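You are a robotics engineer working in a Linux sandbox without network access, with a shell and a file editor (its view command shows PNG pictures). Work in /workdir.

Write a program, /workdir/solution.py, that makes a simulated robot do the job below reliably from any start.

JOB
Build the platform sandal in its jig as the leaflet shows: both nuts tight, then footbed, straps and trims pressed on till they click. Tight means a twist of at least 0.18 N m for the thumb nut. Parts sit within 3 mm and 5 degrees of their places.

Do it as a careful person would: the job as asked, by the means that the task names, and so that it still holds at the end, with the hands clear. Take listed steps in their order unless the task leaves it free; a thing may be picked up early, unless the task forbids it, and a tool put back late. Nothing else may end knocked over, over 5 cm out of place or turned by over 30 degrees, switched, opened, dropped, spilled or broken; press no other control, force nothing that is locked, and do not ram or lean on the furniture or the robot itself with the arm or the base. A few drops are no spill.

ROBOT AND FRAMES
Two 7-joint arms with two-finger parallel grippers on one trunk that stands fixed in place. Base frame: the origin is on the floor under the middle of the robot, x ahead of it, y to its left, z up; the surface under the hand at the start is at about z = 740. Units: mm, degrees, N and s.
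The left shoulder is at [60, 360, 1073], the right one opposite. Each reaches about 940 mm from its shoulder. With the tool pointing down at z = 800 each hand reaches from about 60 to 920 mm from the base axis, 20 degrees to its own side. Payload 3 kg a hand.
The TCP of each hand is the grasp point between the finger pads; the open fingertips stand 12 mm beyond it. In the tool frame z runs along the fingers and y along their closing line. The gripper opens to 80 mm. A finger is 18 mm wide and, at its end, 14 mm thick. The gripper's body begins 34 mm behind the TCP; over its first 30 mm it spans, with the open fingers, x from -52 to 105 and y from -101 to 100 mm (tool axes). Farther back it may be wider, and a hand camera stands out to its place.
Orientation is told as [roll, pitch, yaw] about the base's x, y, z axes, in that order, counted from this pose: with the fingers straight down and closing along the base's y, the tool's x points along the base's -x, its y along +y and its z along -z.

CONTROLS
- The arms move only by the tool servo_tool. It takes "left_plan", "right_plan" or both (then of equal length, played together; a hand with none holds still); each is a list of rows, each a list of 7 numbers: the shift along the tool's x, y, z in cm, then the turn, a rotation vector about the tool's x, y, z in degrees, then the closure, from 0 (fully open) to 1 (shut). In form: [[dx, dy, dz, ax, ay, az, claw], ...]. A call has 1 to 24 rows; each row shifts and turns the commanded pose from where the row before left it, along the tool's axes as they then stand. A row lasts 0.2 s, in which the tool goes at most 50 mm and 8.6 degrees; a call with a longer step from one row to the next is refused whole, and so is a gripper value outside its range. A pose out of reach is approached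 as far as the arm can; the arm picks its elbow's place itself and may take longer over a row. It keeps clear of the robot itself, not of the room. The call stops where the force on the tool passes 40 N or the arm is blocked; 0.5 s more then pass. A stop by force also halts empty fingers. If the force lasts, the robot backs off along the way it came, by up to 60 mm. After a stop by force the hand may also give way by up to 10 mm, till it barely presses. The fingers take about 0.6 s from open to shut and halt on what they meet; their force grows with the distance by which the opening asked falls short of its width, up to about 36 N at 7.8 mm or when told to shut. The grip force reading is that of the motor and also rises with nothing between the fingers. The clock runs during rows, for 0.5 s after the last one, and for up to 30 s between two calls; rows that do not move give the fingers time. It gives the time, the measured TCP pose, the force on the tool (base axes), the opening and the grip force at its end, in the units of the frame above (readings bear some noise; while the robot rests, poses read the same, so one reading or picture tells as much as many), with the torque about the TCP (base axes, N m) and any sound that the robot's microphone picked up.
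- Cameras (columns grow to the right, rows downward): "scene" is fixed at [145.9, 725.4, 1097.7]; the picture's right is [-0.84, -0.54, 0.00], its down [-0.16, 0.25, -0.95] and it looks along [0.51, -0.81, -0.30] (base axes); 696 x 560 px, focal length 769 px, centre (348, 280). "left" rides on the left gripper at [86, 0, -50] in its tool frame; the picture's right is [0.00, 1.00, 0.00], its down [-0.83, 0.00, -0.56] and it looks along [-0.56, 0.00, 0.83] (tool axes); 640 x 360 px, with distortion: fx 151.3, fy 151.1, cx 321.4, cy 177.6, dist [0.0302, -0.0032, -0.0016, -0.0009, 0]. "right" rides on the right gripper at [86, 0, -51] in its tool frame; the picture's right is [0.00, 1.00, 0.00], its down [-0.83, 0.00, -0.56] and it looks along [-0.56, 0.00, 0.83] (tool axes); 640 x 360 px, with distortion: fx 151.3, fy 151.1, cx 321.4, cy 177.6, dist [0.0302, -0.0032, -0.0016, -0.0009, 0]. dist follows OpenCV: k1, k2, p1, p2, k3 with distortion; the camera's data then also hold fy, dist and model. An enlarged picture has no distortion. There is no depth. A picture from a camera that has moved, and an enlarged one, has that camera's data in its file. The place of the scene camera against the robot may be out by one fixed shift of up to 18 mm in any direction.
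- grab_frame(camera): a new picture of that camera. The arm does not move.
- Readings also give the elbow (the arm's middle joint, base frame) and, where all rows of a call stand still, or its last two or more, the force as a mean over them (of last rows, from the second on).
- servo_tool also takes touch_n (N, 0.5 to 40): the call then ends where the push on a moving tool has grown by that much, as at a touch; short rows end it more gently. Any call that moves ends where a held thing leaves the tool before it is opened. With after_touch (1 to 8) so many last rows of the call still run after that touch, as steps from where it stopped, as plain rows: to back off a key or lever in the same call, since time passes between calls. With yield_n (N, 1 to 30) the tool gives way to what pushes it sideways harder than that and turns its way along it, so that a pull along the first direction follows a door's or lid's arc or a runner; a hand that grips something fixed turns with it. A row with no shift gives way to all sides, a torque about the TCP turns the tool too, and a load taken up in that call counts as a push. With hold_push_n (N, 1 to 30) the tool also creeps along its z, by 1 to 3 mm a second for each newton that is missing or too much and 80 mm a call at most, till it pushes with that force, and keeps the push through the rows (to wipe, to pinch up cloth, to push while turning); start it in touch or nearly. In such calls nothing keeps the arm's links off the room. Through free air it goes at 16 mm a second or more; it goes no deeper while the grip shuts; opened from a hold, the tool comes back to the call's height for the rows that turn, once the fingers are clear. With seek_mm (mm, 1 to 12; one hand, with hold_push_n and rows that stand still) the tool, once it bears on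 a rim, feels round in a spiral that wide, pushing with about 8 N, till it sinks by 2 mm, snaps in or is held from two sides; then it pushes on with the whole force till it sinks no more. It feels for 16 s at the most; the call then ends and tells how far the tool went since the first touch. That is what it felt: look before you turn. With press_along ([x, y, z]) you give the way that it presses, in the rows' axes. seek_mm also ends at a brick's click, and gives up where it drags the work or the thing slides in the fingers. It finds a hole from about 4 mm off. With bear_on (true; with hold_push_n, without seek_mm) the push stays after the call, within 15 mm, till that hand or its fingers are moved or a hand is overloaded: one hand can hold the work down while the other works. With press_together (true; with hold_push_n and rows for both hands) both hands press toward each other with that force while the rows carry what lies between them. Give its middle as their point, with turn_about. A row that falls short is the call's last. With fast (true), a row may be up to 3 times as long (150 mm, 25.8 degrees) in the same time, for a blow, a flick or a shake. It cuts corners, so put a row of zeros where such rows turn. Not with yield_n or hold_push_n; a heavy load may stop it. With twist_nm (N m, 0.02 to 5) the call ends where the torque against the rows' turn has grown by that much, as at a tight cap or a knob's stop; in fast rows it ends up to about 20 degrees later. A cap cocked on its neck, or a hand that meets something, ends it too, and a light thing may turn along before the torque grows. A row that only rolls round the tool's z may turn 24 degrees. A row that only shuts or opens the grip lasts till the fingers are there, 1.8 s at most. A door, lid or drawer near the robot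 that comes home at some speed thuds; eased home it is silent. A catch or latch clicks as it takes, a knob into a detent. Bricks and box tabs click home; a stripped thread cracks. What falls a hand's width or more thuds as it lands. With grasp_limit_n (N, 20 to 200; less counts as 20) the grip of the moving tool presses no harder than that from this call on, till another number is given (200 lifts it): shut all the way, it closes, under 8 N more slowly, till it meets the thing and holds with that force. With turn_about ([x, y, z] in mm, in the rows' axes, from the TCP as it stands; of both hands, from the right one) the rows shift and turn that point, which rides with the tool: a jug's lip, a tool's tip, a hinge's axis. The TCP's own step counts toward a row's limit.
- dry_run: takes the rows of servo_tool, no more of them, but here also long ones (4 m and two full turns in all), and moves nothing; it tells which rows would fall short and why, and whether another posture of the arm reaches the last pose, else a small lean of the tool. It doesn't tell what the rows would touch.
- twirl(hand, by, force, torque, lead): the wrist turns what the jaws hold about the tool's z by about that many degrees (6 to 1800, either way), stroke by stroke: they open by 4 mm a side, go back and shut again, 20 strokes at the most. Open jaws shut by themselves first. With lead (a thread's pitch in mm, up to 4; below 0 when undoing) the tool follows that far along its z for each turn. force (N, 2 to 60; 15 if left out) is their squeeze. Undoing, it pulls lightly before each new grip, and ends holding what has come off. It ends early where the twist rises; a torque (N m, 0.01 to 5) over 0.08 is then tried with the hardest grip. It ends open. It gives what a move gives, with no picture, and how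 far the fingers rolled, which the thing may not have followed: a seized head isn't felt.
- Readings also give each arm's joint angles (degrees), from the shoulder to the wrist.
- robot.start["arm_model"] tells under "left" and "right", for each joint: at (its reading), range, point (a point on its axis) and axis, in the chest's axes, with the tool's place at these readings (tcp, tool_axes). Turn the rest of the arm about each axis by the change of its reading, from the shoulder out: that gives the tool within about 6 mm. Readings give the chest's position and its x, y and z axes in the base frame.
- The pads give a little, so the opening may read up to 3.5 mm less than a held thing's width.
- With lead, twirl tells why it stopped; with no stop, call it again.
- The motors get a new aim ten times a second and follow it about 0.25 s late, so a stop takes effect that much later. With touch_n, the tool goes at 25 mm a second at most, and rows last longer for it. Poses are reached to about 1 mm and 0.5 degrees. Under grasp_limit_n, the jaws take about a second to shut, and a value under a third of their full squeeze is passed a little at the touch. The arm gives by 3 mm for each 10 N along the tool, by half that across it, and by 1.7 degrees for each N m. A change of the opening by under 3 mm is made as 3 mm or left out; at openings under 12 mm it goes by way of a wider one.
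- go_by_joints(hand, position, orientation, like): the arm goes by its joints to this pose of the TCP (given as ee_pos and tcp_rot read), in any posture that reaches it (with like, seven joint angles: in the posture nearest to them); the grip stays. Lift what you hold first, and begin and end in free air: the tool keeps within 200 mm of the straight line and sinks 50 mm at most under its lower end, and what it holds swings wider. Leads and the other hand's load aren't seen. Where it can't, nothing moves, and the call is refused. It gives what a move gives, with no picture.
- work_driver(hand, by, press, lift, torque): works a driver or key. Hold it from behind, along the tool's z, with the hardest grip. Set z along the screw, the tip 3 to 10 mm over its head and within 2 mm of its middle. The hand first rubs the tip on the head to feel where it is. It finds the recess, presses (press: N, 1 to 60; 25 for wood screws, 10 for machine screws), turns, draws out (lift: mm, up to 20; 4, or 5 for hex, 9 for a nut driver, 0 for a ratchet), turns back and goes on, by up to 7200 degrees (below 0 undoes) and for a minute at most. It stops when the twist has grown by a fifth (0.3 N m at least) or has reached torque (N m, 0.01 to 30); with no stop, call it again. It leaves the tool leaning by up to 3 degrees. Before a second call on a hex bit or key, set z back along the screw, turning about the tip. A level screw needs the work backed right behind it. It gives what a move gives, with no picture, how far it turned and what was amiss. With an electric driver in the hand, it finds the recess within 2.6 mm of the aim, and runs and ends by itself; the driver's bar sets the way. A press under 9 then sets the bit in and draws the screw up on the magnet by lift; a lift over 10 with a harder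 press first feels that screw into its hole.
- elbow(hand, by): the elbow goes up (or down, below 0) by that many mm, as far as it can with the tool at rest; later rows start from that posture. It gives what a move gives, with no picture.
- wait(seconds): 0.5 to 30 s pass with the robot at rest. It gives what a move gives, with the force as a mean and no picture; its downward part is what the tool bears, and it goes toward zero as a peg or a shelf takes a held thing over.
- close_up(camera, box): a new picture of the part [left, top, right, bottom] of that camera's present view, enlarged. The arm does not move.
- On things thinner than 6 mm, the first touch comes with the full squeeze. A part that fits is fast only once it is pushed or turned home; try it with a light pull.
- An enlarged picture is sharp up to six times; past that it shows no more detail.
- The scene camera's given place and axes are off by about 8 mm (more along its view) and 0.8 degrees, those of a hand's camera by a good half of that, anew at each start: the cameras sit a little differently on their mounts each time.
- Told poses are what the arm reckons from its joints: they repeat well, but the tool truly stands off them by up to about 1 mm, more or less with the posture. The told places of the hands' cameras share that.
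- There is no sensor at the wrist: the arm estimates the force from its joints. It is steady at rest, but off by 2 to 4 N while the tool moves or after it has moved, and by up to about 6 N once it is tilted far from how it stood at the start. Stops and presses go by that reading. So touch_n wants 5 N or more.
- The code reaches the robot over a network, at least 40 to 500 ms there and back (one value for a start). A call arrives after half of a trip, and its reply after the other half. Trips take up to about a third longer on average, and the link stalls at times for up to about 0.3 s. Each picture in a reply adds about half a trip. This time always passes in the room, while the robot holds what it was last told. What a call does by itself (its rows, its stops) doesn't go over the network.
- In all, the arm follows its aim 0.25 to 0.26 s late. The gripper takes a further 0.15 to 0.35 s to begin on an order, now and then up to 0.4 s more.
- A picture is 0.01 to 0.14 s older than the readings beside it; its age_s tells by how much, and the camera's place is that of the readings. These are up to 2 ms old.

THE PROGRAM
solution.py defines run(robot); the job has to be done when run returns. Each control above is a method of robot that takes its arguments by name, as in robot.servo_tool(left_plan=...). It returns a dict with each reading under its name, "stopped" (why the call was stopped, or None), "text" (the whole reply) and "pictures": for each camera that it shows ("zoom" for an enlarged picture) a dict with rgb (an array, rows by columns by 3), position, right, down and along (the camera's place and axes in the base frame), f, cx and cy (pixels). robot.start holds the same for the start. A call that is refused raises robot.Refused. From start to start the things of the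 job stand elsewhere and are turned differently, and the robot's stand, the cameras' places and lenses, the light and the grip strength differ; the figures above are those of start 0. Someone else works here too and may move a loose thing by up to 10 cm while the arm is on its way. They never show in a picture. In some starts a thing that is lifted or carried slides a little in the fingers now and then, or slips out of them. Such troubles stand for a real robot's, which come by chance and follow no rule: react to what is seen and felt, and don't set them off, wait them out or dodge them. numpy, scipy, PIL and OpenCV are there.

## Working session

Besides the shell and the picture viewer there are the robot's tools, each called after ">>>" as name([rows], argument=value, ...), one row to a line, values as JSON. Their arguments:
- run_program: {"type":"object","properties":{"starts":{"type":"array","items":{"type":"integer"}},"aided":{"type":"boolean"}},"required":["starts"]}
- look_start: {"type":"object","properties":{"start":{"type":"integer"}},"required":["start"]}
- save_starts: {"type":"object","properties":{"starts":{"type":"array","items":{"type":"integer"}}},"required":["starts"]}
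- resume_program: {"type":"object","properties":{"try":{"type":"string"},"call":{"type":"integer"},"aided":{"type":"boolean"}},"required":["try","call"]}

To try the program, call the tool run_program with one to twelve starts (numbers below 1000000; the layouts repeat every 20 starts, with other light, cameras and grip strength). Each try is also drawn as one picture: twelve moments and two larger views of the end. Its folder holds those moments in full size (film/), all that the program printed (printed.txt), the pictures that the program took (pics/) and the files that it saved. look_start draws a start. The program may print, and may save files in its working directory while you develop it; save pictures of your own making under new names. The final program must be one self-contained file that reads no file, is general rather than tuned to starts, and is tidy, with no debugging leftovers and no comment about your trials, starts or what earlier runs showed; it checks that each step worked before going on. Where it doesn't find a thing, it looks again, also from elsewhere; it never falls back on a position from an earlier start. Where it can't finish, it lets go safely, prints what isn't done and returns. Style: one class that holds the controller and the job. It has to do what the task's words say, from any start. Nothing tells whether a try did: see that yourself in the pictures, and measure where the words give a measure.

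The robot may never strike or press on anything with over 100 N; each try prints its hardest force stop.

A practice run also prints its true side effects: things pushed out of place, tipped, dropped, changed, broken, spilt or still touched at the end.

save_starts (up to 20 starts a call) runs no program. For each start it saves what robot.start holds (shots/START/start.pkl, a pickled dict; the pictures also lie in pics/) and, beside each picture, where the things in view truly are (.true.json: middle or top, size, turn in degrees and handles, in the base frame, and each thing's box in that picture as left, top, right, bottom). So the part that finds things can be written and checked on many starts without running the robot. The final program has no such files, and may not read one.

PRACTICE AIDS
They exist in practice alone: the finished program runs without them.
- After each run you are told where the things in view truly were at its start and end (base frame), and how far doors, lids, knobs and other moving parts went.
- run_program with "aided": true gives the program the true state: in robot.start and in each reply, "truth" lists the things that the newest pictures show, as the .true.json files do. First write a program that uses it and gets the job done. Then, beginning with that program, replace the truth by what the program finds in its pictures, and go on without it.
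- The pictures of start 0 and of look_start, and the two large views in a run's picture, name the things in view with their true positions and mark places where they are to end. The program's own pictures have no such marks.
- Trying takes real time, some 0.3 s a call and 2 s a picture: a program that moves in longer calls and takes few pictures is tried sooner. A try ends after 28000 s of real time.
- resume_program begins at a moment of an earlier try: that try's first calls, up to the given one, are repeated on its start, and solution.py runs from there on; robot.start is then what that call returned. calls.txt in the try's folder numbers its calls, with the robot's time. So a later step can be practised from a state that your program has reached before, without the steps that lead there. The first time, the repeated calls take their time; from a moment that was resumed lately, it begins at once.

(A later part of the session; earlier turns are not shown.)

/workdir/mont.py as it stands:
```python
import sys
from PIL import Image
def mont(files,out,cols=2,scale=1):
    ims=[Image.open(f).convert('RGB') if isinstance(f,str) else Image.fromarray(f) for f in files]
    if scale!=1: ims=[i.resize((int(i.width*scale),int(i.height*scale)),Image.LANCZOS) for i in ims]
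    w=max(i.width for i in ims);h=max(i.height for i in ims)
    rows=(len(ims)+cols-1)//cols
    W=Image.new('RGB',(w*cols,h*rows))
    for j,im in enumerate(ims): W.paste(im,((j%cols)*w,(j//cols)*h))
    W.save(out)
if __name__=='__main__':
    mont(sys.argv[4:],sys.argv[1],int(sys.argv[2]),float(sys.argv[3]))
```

```bash
cd /workdir; cat src/d_find.py src/e_scan.py
```

```text
    # ---- Finding the jig ----

    def find_outsole(self):
        """Looks for the outsole from over the table, and from elsewhere if it isn't there."""
        for (x, y), hand in itertools.product(((600, 180), (750, 100), (450, 350)), SIDES):
            point = np.array([x, y * SIDES[hand], TABLE])
            self.look_from(hand, point, 380, [(-178 * SIDES[hand], lean) for lean in (22, 30, 38)])
            view = self.shoot(hand, point + corners([(-230, -350, 0), (230, 350, 0)]), margin=0)
            for guess in self.guesses([view], "outsole", x + np.array([-220, 220]), point[1] + np.array([-400, 400]), 2):
                pose, quality = self.fit([view], "outsole", guess, (10, 10, 10, 1, 1, 5))
                if quality > 0.6:
                    return frame([*pose[:2, 3], self.level()], [0, 0, heading(pose[:3, 0])])
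        raise Trouble("the outsole was not found")

    def find_jig(self):
        """Finds the outsole in its jig, checks both cameras on it and maps what stands round it."""
        self.board = self.sandal = self.find_outsole()
        seen = {hand: self.calibrate(hand, self.board) for hand in SIDES}
        mean = np.mean(list(seen.values()), axis=0)
        self.board = self.sandal = frame(mean[:3, 3], [0, 0, heading(mean[:3, 0])])
        for hand in SIDES:
            self.bias[hand] = mean[:3, 3] - seen[hand][:3, 3]
            self.aim[hand] = frame(self.bias[hand]) @ self.aim[hand]
        rim = oblong(*BOARD_X, *BOARD_Y)
        solids = [at_height(spaced(np.vstack([rim, rim[:1]]), 4), -2)]
        for (x0, y0, low), (x1, y1, high) in FIXTURES:
            walls = spaced(oblong(x0, x1, y0, y1)[[0, 1, 2, 3, 0]], 6)
            solids += [at_height(walls, z) for z in np.arange(high, low, -12)]
            solids.append(at_height(grid((x0, x1), (y0, y1), 16).reshape(-1, 2), high))
        slope = spaced(np.array(LEAFLET)[:, 1:], 6)
        solids += [np.insert(slope, 0, x, axis=1) for x in np.linspace(LEAFLET[0][0], LEAFLET[1][0], 60)]
        self.room = placed(self.board, np.vstack(solids))

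    def calibrate(self, hand, outsole):
        """Finds how the hand's camera sits on its mount, from views all round the outsole."""
        model, told = self.shapes["outsole"], self.lens[hand]
        spread = np.array([6, 6, 6, 0.5, 0.5, 0.5, 20, 20, 10, 0.2, 0.2, 3])
        x, views = np.zeros(12), []

        def unpack(y):
            return outsole @ frame(y[6:9], y[9:]), told @ frame(y[:3], y[3:6])

        def adjust(matches, scales):
            weights = np.concatenate([match.weight for match in matches])
            for scale in scales:
                x[:] = self.solve(lambda y: np.concatenate([self.misfit(m, *unpack(y)) for m in matches]),
                                  weights, x, spread, scale)
            self.lens[hand] = unpack(x)[1]

        matches = []
        for yaw, lean, sway, distance in CALIBRATION_VIEWS:
            guess = unpack(x)[0]
            point = guess[:3, 3]
            yaw = self.bearing(hand, point) - SIDES[hand] * yaw
            try:
                self.look_from(hand, point, distance, [(yaw, lean + more, sway) for more in (0, 8, -8, 16)])
            except Trouble:
                continue
            view = self.shoot(hand, placed(guess, model.cloud), margin=20 if len(views) < 3 else 10)
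            seen, quality = self.fit([view], "outsole", guess, (12, 12, 12, 1, 1, 3), reaches=FAR)
            if quality > 0.3:
                views.append(view)
                matches.append(self.match(view, model, seen, 3))
                adjust(matches, (30, 8, 2))
        if len(views) < 4:
            raise Trouble(f"the {hand} camera could not be checked on the outsole")
        for reach in (3, 2):
            adjust([self.match(view, model, unpack(x)[0], reach) for view in views], (1,))
        return unpack(x)[0]

    # ---- Finding parts ----

    def overhead(self, views, spots, height):
        """The views as from above, at a height over the spots: log colours, not a number where unseen."""
        pictures = []
        for view in views:
            pixels = self.project(view, spots + height * UP)
            colours = np.log(self.sample(self.blurred(view, 0.8), pixels) + 12) - view.grey
            pictures.append(np.where(self.sample(view.free, pixels)[..., None] > 0, colours, np.nan))
        return np.array(pictures, np.float32)

    @staticmethod
    def scan(maps, spots, marks, layers, yaws):
        """Slides and turns a template's marks over the maps; gives the best scores with their poses."""
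        cell = spots[1, 0, 0] - spots[0, 0, 0]
        pad = int(np.linalg.norm(marks, axis=1).max() / cell) + 2
        rows, columns = maps.shape[1:]
        maps = np.pad(maps.astype(np.float32), ((0, 0), (pad, pad), (pad, pad)))
        best, best_yaw = np.zeros((2, rows, columns))
        for yaw in yaws:
            score = np.zeros((rows, columns), np.float32)
            offsets = np.round(marks @ turn([0, 0, yaw])[:2, :2].T / cell).astype(int) + pad
            for layer, (i, j) in zip(layers(yaw), offsets):
                score += maps[layer, i:i + rows, j:j + columns]
            best_yaw[score > best] = yaw
            best = np.maximum(best, score)
        return best / len(marks), best_yaw

    @staticmethod
    def peaks(score, yaws, spots, count):
        width = int(20 / (spots[1, 0, 0] - spots[0, 0, 0]))
        tops = np.argwhere((score == ndimage.maximum_filter(score, width)) & (score > 0.25))
        tops = sorted(map(tuple, tops), key=lambda top: -score[top])[:count]
        return [(score[top], frame(spots[top], [0, 0, yaws[top]])) for top in tops]

    def flat_guesses(self, views, kind, spots, count):
        """Likely poses of a flat part, by the edges along its outline and the colour in its middle."""
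        model, cell = self.shapes[kind], spots[1, 0, 0] - spots[0, 0, 0]
        pictures = self.overhead(views, spots, model.face)
        slopes = [(np.roll(pictures, -1, axis) - np.roll(pictures, 1, axis)) for axis in (1, 2)]
        along = [np.linalg.norm(np.cos(a) * slopes[0] + np.sin(a) * slopes[1], axis=-1)
                 for a in np.radians(np.arange(0, 180, 22.5))]
        maps = []
        for k in range(8):
            edge = np.maximum(along[k] - along[k - 4], 0)
            edge = np.nansum(edge / (edge + 0.15), axis=0) / np.maximum(np.isfinite(edge).sum(axis=0), 1)
            maps.append((edge + ndimage.maximum_filter(edge, 3)) / 2)
        line = spaced(np.vstack([model.outline, model.outline[:1]]), max(model.size / 16, 2))
        marks, across = (line[1:] + line[:-1]) / 2, heading(np.diff(line, axis=0).T) + 90
        score, yaws = self.scan(np.array(maps), spots, marks, lambda yaw: np.round((across + yaw) / 22.5).astype(int) % 8,
                                np.arange(0, model.period, min(15, 150 * cell / model.size)))
        colour = np.ma.median(np.ma.masked_invalid(pictures), axis=0).filled(0)
        colour = cv2.GaussianBlur(colour, (0, 0), model.size / 6 / cell)
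        return self.peaks(score * likeness(kind, colour), yaws, spots, count)

    def strap_guesses(self, views, kind, spots, count):
        """Likely poses of a strap, by what is red in all views at each of several heights."""
        model, step = self.shapes[kind], 8.0
        red = np.array([np.fmin.reduce(self.overhead(views, spots, z) @ RED) for z in np.arange(4, 90, step)])
        red = np.clip((np.nan_to_num(red) - 0.3) / 0.3, 0, 1)
        maps = np.concatenate([(red + ndimage.maximum_filter(red, (1, 3, 3))) / 2, 1 - red])
        line, normal = model.line[::3], model.normal[::3]
        band = np.vstack([line + (w, 0, 0) for w in (-8, 0, 8)])
        beside = np.vstack([line + 9 * normal, line - 9 * normal, line[[0, -1]] - 15 * UP])
        guesses = []
        for tilt, period in STRAP_RESTS:
            rest = self.resting(kind, turn(tilt))
            marks = placed(rest, np.vstack([band, beside]))
            layers = np.clip(marks[:, 2] // step, 0, len(red) - 1).astype(int)
            layers[len(band):] += len(red)
            score, yaws = self.scan(maps, spots, marks[:, :2], lambda _: layers, np.arange(0, period, 8))
            guesses += [(top, pose @ rest) for top, pose in self.peaks(score, yaws, spots, count) if top > 0.5]
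        return guesses

    def guesses(self, views, kind, x, y, count, level=None):
        """The best guesses at poses of such a part in the ranges x and y, on the ground or at the given level."""
        small = kind not in SOLES and kind not in STRAPS
        border = np.array([-1, 1]) * (np.abs(self.shapes[kind].box - self.shapes[kind].middle).max() + 15)
        spots = grid(x + border, y + border, 1.25 if small else 2.5)
        spots = at_height(spots, level or self.ground(spots, 0 if small else 35))
        found = (self.strap_guesses if kind in STRAPS else self.flat_guesses)(views, kind, spots, count)
        middle, half = np.mean([x, y], axis=1), np.ptp([x, y], axis=1) / 2 + 15
        return [pose for _, pose in sorted(found, key=lambda guess: -guess[0])
                if all(abs(placed(pose, self.shapes[kind].middle)[:2] - middle) < half)]

    def resting(self, kind, rotation):
        """The pose in which a part, so turned, rests on the origin."""
        model = self.shapes[kind]
        return frame(-np.r_[(rotation @ model.middle)[:2], (model.cloud @ rotation[2]).min()], rotation)

    def middle(self, part):
        return placed(part.pose, self.shapes[part.kind].middle)

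    def settle(self, views, kind, guess):
        """A loose part as the views show it near the guess: at rest, unless it clearly leans on something."""
        found = []
        for spread, reaches, doubt in (((4, 4, 0.4, 0.1, 0.1, 8), NEAR, 0), ((6, 6, 0.4, 0.1, 0.1, 10), FAR, 0.03),
                                       ((4, 4, 4, 20, 20, 10), FAR, 0.12)):
            pose, quality = self.fit(views, kind, guess, spread, reaches=reaches)
            found.append(SimpleNamespace(kind=kind, pose=pose, quality=quality - doubt))
        return max(found, key=lambda part: part.quality)

    def in_sight(self, view, points):
        return self.sample(view.free, self.project(view, points)).mean()

    def sightings(self, hand, views, kinds, x, y):
        """Scans the views for parts of these kinds, and checks each small guess in a closer picture."""
        found, doubts = [], [[] for _ in views]
        for kind in dict.fromkeys(kinds):
            for guess in self.guesses(views, kind, x, y, kinds.count(kind) + 2):
                if kind in SOLES or kind in STRAPS:
                    found.append(self.settle(views, kind, guess))
                else:
                    cloud = self.cloud(kind, guess)
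                    ranks = [apart(view.tool, guess)[0] - 500 * self.in_sight(view, cloud) for view in views]
                    doubts[np.argmin(ranks)].append((kind, guess))
        for view, guesses in reversed(list(zip(views, doubts))):
            closer = []
            for kind, guess in guesses:
                cloud = self.cloud(kind, guess)
                close = next((close for close in closer if self.in_sight(close, cloud) == 1), None)
                if close is None:
                    if not closer:
                        self.travel(hand, view.tool)
                    close = self.shoot(hand, cloud, margin=35)
                    closer.append(close)
                found.append(self.settle([close], kind, guess))
        return found

    def look_round(self, hand, kinds):
        """Looks the hand's half of the board over; gives all that might be a part of these kinds."""
        outward = np.sign(self.board[1, 0]) * SIDES[hand]
        views = []
        for x, y in SURVEY_SPOTS[self.surveys % len(SURVEY_SPOTS)]:
            point = placed(self.board, (outward * x, y, 0))
            try:
                self.look_from(hand, point, 330, [(-178 * SIDES[hand], lean) for lean in (22, 30, 10, 38, 0, -10, 46)])
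            except Trouble:
                continue
            views.append(self.shoot(hand, point + corners([(-190, -250, 0), (200, 250, 0)]), margin=0))
            self.blank(views[-1], self.sandal_solids())
        ends = placed(self.board, [(-40 * outward, BOARD_Y[0] - 220, 0), (520 * outward, BOARD_Y[1] + 50, 0)])
        return self.sightings(hand, views, kinds, *np.sort(ends, axis=0).T[:2]) if views else []

    def look_over_sandal(self, hand, kinds):
        """Gives all that might be a part of these kinds that has dropped onto the sandal or leans against it."""
        top = max([OUTSOLE] + [step.z + self.shapes[step.kind].face for step in STEPS[:self.done] if step.kind in SOLES])
        point, views, found = placed(self.sandal, (0, 0, top)), [], []
        for sway in (12, -12):
            self.look_from(hand, point, 290, [(-178 * SIDES[hand], lean, sway) for lean in (22, 30, 10, 38, 0)])
            views.append(self.shoot(hand, self.cloud("outsole", raised(self.sandal, top)), margin=75))
        x, y = point[:2, None] + [(-90, 90), (-170, 170)]
        for kind in dict.fromkeys(kinds):
            for height in (20, 45, STUD_TOP) if kind in SOLES else (top,):
                for guess in self.guesses(views[-1:], kind, x, y, 3, self.level() + height):
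                    found.append(self.settle(views, kind, guess))
        fitted = [SimpleNamespace(kind=step.kind, pose=self.seat(step)) for step in STEPS[:self.done]]
        return [part for part in found if not any(self.same_spot(part, other) for other in fitted)]

    def survey(self):
        """Finds the parts that are still to be fitted; while one is in doubt, looks again from elsewhere."""
        found = []
        for _ in SURVEY_SPOTS:
            for hand in SIDES:
                found += self.look_round(hand, [step.kind for step in STEPS[self.done:]])
            self.surveys += 1
            if doubtful := self.choose(found):
                found += self.look_over_sandal(list(SIDES)[self.surveys % 2], doubtful)
            if not self.choose(found):
                return

    def choose(self, found):
        """Takes the likeliest of the sightings for the loose parts; gives the kinds that are missing or in doubt."""
        missing, self.parts = [step.kind for step in STEPS[self.done:]], []
        for part in sorted(found, key=self.certainty, reverse=True):
            if (part.kind in missing and self.certainty(part) > 0
                    and not any(self.same_spot(part, other) for other in self.parts)):
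                self.parts.append(part)
                missing.remove(part.kind)
        return missing + [part.kind for part in self.parts if self.certainty(part) < 0.1]

    @staticmethod
    def certainty(part):
        """By how much a sighting fits better than a mistaken one can."""
        return part.quality - (0.52 if part.kind in STRAPS or part.kind in SOLES else 0.45)

    def same_spot(self, a, b):
        """Whether two sightings claim the same piece of the picture."""
        if (a.kind in SOLES) != (b.kind in SOLES) or (a.kind in STRAPS) != (b.kind in STRAPS):
            return False
        ours, theirs = (self.cloud(part.kind, part.pose)[::3] for part in (a, b))
        nearest = np.linalg.norm(ours[:, None] - theirs, axis=2).min(axis=1)
        return np.mean(nearest < 6) > 0.35

    def inspect(self, hand, part, doubt=20.0):
        """Brings a loose part's pose up to date from a close picture; it may be so many mm off."""
        view = self.shoot(hand, self.cloud(part.kind, part.pose), margin=doubt + 2)
        x, y = self.middle(part)[:2, None] + (-doubt, doubt)
        guesses = self.guesses([view], part.kind, x, y, 1)
        kept, *others = (self.settle([view], part.kind, guess) for guess in [part.pose, *guesses])
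        seen = max([kept, *(other for other in others if other.quality > kept.quality + 0.07)], key=lambda p: p.quality)
        if self.certainty(seen) < 0:
            raise Trouble(f"the {part.kind} is not where it was")
        part.pose = seen.pose
```

```bash
cd /workdir; cat src/f_plan.py; cat dev/full.py dev/build.sh dev/off.py dev/res.py
```

```text
    # ---- Keeping clear ----

    def level(self):
        return TABLE + BOARD if self.board is None else self.board[2, 3]

    def ground(self, points, overhang=0.0):
        """The height of the board or the table under the points."""
        if self.board is None:
            return np.full(points.shape[:-1], self.level())
        local = (points[..., :2] - self.board[:2, 3]) @ self.board[:2, :2]
        low, high = np.transpose([BOARD_X, BOARD_Y])
        return self.level() - BOARD * (np.maximum(low - local, local - high).max(axis=-1) > overhang)

    def cloud(self, kind, pose):
        return placed(pose, self.shapes[kind].cloud)

    def seat(self, step, yaw=0):
        return self.sandal @ frame((step.x, 0, step.z), (0, 0, yaw))

    def sandal_solids(self, steps=None):
        """Clouds of the sandal's parts, as it stands or after so many steps."""
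        if self.sandal is None:
            return []
        studs = [np.vstack([at_height(ring(4, 8, x), z) for z in np.linspace(OUTSOLE, STUD_TOP, 15)]) for x in STUDS]
        return ([placed(self.sandal, stud) for stud in studs] + [self.cloud("outsole", self.sandal)]
                + [self.cloud(step.kind, self.seat(step)) for step in STEPS[:steps or self.done]])

    def obstacles(self, but=None):
        return np.vstack([self.room, *self.sandal_solids(),
                          *(self.cloud(part.kind, part.pose) for part in self.parts if part is not but)])

    @staticmethod
    def distance(pose, boxes, cloud, most=30.0):
        """How far the cloud's points keep from boxes in the pose's frame, up to `most`."""
        local = placed(inverse(pose), cloud)
        near = (local > boxes[:, 0].min(axis=0) - most) & (local < boxes[:, 1].max(axis=0) + most)
        local = local[near.all(axis=1)].T
        outside = np.maximum(boxes[:, 0, :, None] - local, local - boxes[:, 1, :, None])
        return outside.max(axis=1).min(initial=most)

    def clearance(self, tool, gap, cloud, load=None):
        """The room round a hand and its load; that over the ground, which is well known, counts more."""
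        boxes = hand_boxes(gap)
        x, y, z = placed(inverse(tool), cloud[cloud[:, 2] > self.level() + 30]).T
        wrist = np.hypot(np.maximum(np.hypot(x, y) - WRIST_SWEEP, 0), z + WRIST).min(initial=np.inf)
        room = min(self.distance(tool, boxes, cloud), wrist - WRIST_RADIUS)
        points = placed(tool, boxes[:, CORNERS, (0, 1, 2)].reshape(-1, 3))
        if load:
            room = min(room, self.distance(tool @ load.pose, self.shapes[load.kind].box[None], cloud))
            points = np.vstack([points, self.cloud(load.kind, tool @ load.pose)])
        return min(room, 4 * (points[:, 2] - self.ground(points)).min())

    def effort(self, hand, tool, gap, cloud):
        """How awkward it is to bring the hand to this pose and away again; infinite if it can't be done."""
        if tool[2, 2] > -0.57 or any(arm == hand and all(np.less(apart(tool, pose), (130, 20)))
                                     for arm, pose in self.barred):
            return np.inf
        strain = max(self.strain(hand, pose) for pose in (tool, backed(tool, 100), raised(tool, 110)))
        room = 12.0
        for pose in (tool, *(backed(tool, d) for d in (15, 35, 65, 100)), *(raised(tool, h) for h in (20, 50, 100))):
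            if strain > 1 or room < 1.5:
                return np.inf
            room = min(room, self.clearance(pose, gap, cloud))
        return 10 / max(room, 0.1) + strain ** 4 + slant(tool) / 40

    def travel(self, hand, goal):
        """Goes to the goal over whatever is in the way, and no higher than need be."""
        start, cloud = self.aim[hand], self.obstacles()

        def room(pose):
            return self.clearance(pose, 80 * (1 - self.claw[hand]), cloud, self.load[hand])

        needed = np.clip(room(goal) - 0.5, 4.0, 14.5)
        for height in min(start[2, 3], goal[2, 3]) + np.arange(0, 300, 25):
            up, over = (raised(pose, max(height - pose[2, 3], 0)) for pose in (start, goal))
            if all(room(pose) > needed for pose in self.through(hand, [over], up, stride=15)):
                break
        self.move(hand, up, over, goal)

    def wound(self, hand):
        """Whether the arm has drifted far from the posture in which its joints have room to all sides."""
        angles = self.state[f"{hand}_joint angles"]
        return abs(angles[2]) > 50 or abs(angles[4]) > 100

    def park(self, hand):
        spot = frame(self.shoulder[hand] + np.multiply(PARK, (1, SIDES[hand], 1)), DOWN)
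        if apart(self.aim[hand], spot)[0] > 10:
            self.travel(hand, spot)
        if self.wound(hand):
            self.call("go_by_joints", hand=hand, position=self.state[f"{hand}_ee_pos"],
                      orientation=self.state[f"{hand}_tcp_rot"], like=UPRIGHT)
            self.aim[hand] = self.pose(hand)

    def make_way(self, hand):
        """Takes the other arm aside, and unwinds this one."""
        for each in SIDES:
            if each != hand or self.wound(hand):
                self.park(each)

    def look_from(self, hand, point, distance, attitudes):
        """Takes the camera to look at a point, in the first of the attitudes that the arm can take."""
        self.make_way(hand)
        for attitude in attitudes:
            pose = self.viewpoint(hand, point, distance, self.attitude(hand, point, *attitude))
            if (self.strain(hand, pose) < 1 and self.clearance(pose, 80, self.obstacles()) > 10
                    and self.can_follow(hand, [pose])):
                return self.travel(hand, pose)
        raise Trouble(f"the {hand} camera can't get a view")

    # ---- Choosing how to take a part ----

    def holds(self, pose, grips, cloud):
        """The easiest ways for each hand to take a part where it lies."""
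        found = []
        for hand in SIDES:
            rated = [SimpleNamespace(hand=hand, grip=grip, cost=self.effort(hand, pose @ grip.pose, grip.gap, cloud))
                     for grip in grips]
            found += best_first(rated)[:12]
        return found

    def plans(self, holds, seats, cloud):
        """The ways, best first, of taking a part with one of the holds and putting it on one of the seats."""
        return best_first([
            SimpleNamespace(hand=hold.hand, grip=hold.grip, seat=seat,
                            cost=hold.cost + self.effort(hold.hand, seat @ hold.grip.pose, hold.grip.gap, cloud))
            for hold in holds for seat in seats])

    def direct_plans(self, part, pose):
        """Ways of taking a part, if it lay so, straight to the next seat for its kind."""
        step = next(step for step in STEPS[self.done:] if step.kind == part.kind)
        seats = [self.seat(step, yaw) for yaw in range(0, 360, self.shapes[step.kind].period)]
        others = self.obstacles(but=part)
        grips = [grip for grip in self.grips[part.kind] if grip.final]
        return self.plans(self.holds(pose, grips, np.vstack([others, self.cloud(part.kind, pose)])), seats, others)

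    def spare_seats(self, part):
        """For each free spot, the nearest on the board first, the poses in which a part could lie there."""
        box = self.shapes[part.kind].box[None]
        tilts = [(0, 90, 0), (0, -90, 0), (0, 0, 0)] if part.kind in STRAPS else [(0, 0, 0)]
        rests = [frame(rotation=(0, 0, yaw)) @ self.resting(part.kind, turn(tilt))
                 for tilt in tilts for yaw in range(0, 360, 90 if part.kind in SOLES else 30)]
        others = self.obstacles(but=part)
        keep_off = [(others[others[:, 2] > self.level()], 40)]
        keep_off += [(self.cloud(sole.kind, sole.pose), 100) for sole in self.parts if sole.kind in SOLES and sole is not part]
        spots = [self.board @ frame((side * x, y, z)) for side in (1, -1) for x, y, z in SPARE_SPOTS]
        for spot in sorted(spots, key=lambda spot: (-round(spot[2, 3]), apart(spot, part.pose)[0])):
            yield [spot @ rest for rest in rests
                   if all(self.distance(spot @ rest, box, cloud, room) >= room for cloud, room in keep_off)]

    def plans_aside(self, part):
        """Ways of moving a part to a spot from which it can go straight to its seat."""
        others = self.obstacles(but=part)
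        holds = self.holds(part.pose, self.grips[part.kind], self.obstacles())
        for spares in self.spare_seats(part) if holds else ():
            plans, found = self.plans(holds, spares, others), []
            for spare in spares:
                ways = [plan for plan in plans if plan.seat is spare][:2]
                onward = ways and self.direct_plans(part, spare)
                for plan in ways if onward else ():
                    plan.cost += onward[0].cost
                    found.append(plan)
            yield from best_first(found)[:4]

    def drag_ends(self, part):
        """Where a flat part could be drawn without meeting what is fixed: the best few places to take it from."""
        cloud, middle = self.cloud(part.kind, part.pose), self.middle(part)
        fixed = [*self.sandal_solids(), *(placed(self.board, corners(box)) for box in (*FIXTURES, LEAFLET))]
        if self.ground(middle) < self.level():
            fixed.append(placed(self.board, at_height(oblong(*BOARD_X, *BOARD_Y), 0)))
        loose = [self.cloud(other.kind, other.pose) for other in self.parts if other is not part]
        rest, ends = self.resting(part.kind, turn([0, 0, heading(part.pose[:3, 0])])), []
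        lengths = (60, 90, 130, 180) if part.kind in SOLES else (30, 60, 90)
        for way, length in itertools.product(at_height(ring(1), 0), lengths):
            gaps = plan_gaps(cloud, fixed + loose, np.linspace(0, length, 10)[:, None] * way)
            met = gaps.min(axis=0) < np.minimum(gaps[0], 5) - 1.5
            spot = middle + length * way
            if not met[:len(fixed)].any() and all(abs(placed(inverse(self.board), spot)[:2]) < (420, 205)):
                cramped = np.clip(100 - gaps[-1, :len(fixed)].min(), 0, None) + np.clip(30 - gaps[-1], 0, 30).sum()
                ends.append(SimpleNamespace(pose=frame([*spot[:2], self.ground(spot)]) @ rest, way=length * way,
                                            cost=length / 90 + cramped / 20 + 2 * met.sum()))
        ends, others = best_first(ends)[:30], self.obstacles(but=part)
        grips = [grip for grip in self.grips[part.kind] if grip.final]
        for end in ends:        # a part lags behind the fingers, so it should be handy a little short of the end
            end.cost += min([30, *(hold.cost for hold in self.holds(frame(-0.2 * end.way) @ end.pose, grips, others))])
        return [end.pose for end in best_first(ends)[:6]]

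    def drag_plans(self, part):
        """Ways of drawing a flat part to a better place, pressing on it where it lies lowest."""
        model, others, ends = self.shapes[part.kind], self.obstacles(but=part), self.drag_ends(part)
        spots = SOLE_SPOTS if part.kind in SOLES else [(0, 0)]
        for spot in sorted(spots, key=lambda spot: round(part.pose[2, :2] @ spot / 8)):
            holds = self.holds(part.pose, drag_grips(part.kind, model, spot), others)
            for end in ends:
                touch = (*spot, model.face)
                seat = frame(placed(end, touch) - placed(part.pose, touch)) @ part.pose
                for plan in self.plans(holds, [seat], others)[:3]:
                    path = self.between(plan.hand, part.pose @ plan.grip.pose, seat @ plan.grip.pose, stride=12)
                    if all(self.clearance(tool, plan.grip.gap, others) > 1.5 for tool in path):
                        yield SimpleNamespace(**vars(plan), end=end)

    def blockers(self, part):
        """The loose parts that stand in the way of a hand that would take this one."""
        model = self.shapes[part.kind]
        grips = self.grips[part.kind] + (drag_grips(part.kind, model, SOLE_SPOTS[0]) if part.kind in SOLES else [])
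        for hold in best_first(self.holds(part.pose, grips, np.vstack([self.room, *self.sandal_solids()]))):
            tools = [backed(part.pose @ hold.grip.pose, distance) for distance in (0, 35)]
            for other in [other for other in self.parts if other is not part]:
                if min(self.clearance(tool, hold.grip.gap, self.cloud(other.kind, other.pose)) for tool in tools) < 3:
                    yield other

    def first_sound(self, part, plans):
        """The first of the plans that the arm says it can follow."""
        for plan in itertools.islice(plans, 12):
            self.make_way(plan.hand)
            pick, place = part.pose @ plan.grip.pose, plan.seat @ plan.grip.pose
            if self.can_follow(plan.hand, [backed(pick, 100), pick, raised(pick, 100), raised(place, 110), place]):
                return plan
        return None

def run(robot):
    b = Dev(robot)
    try:
        b.build()
    finally:
        b.dump()
#!/bin/bash
# build.sh [experiment.py]  -> solution.py with the dev wrapper
cd /workdir
cat src/a_shapes.py src/[b-z]_*.py dev/wrap.py $1 > solution.py && python -m py_compile solution.py && wc -l solution.py
import sys,pickle,glob,time,numpy as np,cv2
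sys.path.append('/workdir')
from mont import mont
exec(''.join(open(f).read() for f in sorted(glob.glob('/workdir/src/[a-z]_*.py'))).replace('def run(','def run_('))
np.set_printoptions(precision=1,suppress=True,linewidth=190)
def rundir(r):
    return r if '/' in str(r) else sorted(glob.glob(f'/workdir/runs/*{r}'))[-1]
def load(r):
    log=pickle.load(open(rundir(r)+'/log.pkl','rb'))
    V=[]
    for e in log:
        if 'view' in e:
            d=e['view'];V.append(SimpleNamespace(hand=d['hand'],tool=d['tool'],f=d['f'],centre=d['centre'],rgb=cv2.imdecode(d['png'],-1),free=cv2.imdecode(d['free'],-1),blurs={},tag=e['tag'],n=e['n'],truth=e['truth'],gap=e['gap'],lens=e['lens']))
    for view in V:
        colours = np.log(view.rgb[::4, ::4][view.free[::4, ::4] > 0] + 12.0)
        colours = colours[colours.sum(axis=1) > np.percentile(colours.sum(axis=1), 30)]
        tint = np.ptp(colours, axis=1)
        view.grey = np.median(colours[tint <= np.percentile(tint, 25)], axis=0)
    return log,V
def builder(log,n=None):
    b=SandalBuilder.__new__(SandalBuilder)
    snaps=[e for e in log if 'snapshot' in e and (n is None or e['n']<=n)] or [e for e in log if 'snapshot' in e][:1]
    b.__dict__.update(pickle.loads(snaps[-1]['snapshot']));b.shapes=kit_shapes();b.grips={kind: (strap_grips if kind in STRAPS else flat_grips)(kind, model) for kind, model in b.shapes.items()}
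    return b
def overlay(b,v,kind,pose,k=1,im=None,col=(0,255,0)):
    if im is None: im=cv2.resize(v.rgb,None,fx=k,fy=k,interpolation=cv2.INTER_CUBIC)
    _,px,_=b.shown_edges(v,b.shapes[kind] if isinstance(kind,str) else kind,pose)
    for p in px: cv2.circle(im,tuple(np.round(((p+.5)*k-.5)*4).astype(int)),2*k,col,-1,shift=2)
    return im
def zoom(b,v,kind,pose,pts=None,size=(426,400),fill=0.8,dots=True):
    b.lens[v.hand]=v.lens
    px=b.project(v,b.cloud(kind,pose) if pts is None else placed(pose,pts));c=(px.min(0)+px.max(0))/2;K=fill*min(size/np.ptp(px,axis=0))
    M=np.array([[K,0,size[0]/2-K*c[0]],[0,K,size[1]/2-K*c[1]]])
    im=cv2.warpAffine(v.rgb,M,size,flags=cv2.INTER_CUBIC)
    im=np.clip(im*(200/np.percentile(im,95)),0,255).astype(np.uint8)
    _,p,_=b.shown_edges(v,b.shapes[kind],pose)
    for q in p@M[:,:2].T+M[:,2] if dots else (): cv2.circle(im,tuple(np.round(q).astype(int)),1,(0,255,0),-1)
    return im
def sheet(ims,cols=3,name='/tmp/m.png'):
    ims=list(ims)+[ims[0]*0]*(-len(ims)%cols)
    cv2.imwrite(name,np.vstack([np.hstack(ims[i:i+cols]) for i in range(0,len(ims),cols)])[...,::-1])
def bestfits(log,V,kind):
    vs={v.n:v for v in V};seen={}
    for e in log:
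        if e.get('fit')==kind and len(e['views'])==1 and e['q']>=seen.get(e['views'][0],e)['q']: seen[e['views'][0]]=e
    return [(vs[n],e) for n,e in seen.items()]
"""res.py RUN CALL [code]: builds a solution.py that goes on from the snapshot at that call."""
import sys,pickle,zlib,base64,glob,os
run,n=sys.argv[1],int(sys.argv[2]);code=sys.argv[3] if len(sys.argv)>3 else 'b.build()'
d=sorted(glob.glob(f'/workdir/runs/*{run}'))[-1]
log=pickle.load(open(d+'/log.pkl','rb'))
snap=[e for e in log if 'snapshot' in e and e['n']<=n][-1]['snapshot'];print('snapshot at',pickle.loads(snap)['ncalls'])
code=code.replace('\n','\n        ')
open('/tmp/exp.py','w').write(f'''

def run(robot):
    b = Dev(robot); b.restore(robot, {base64.b64encode(zlib.compress(snap))!r})
    b.ncalls = {n}
    try:
        {code}
    finally:
        b.dump()
''')
os.system('bash /workdir/dev/build.sh /tmp/exp.py')
```

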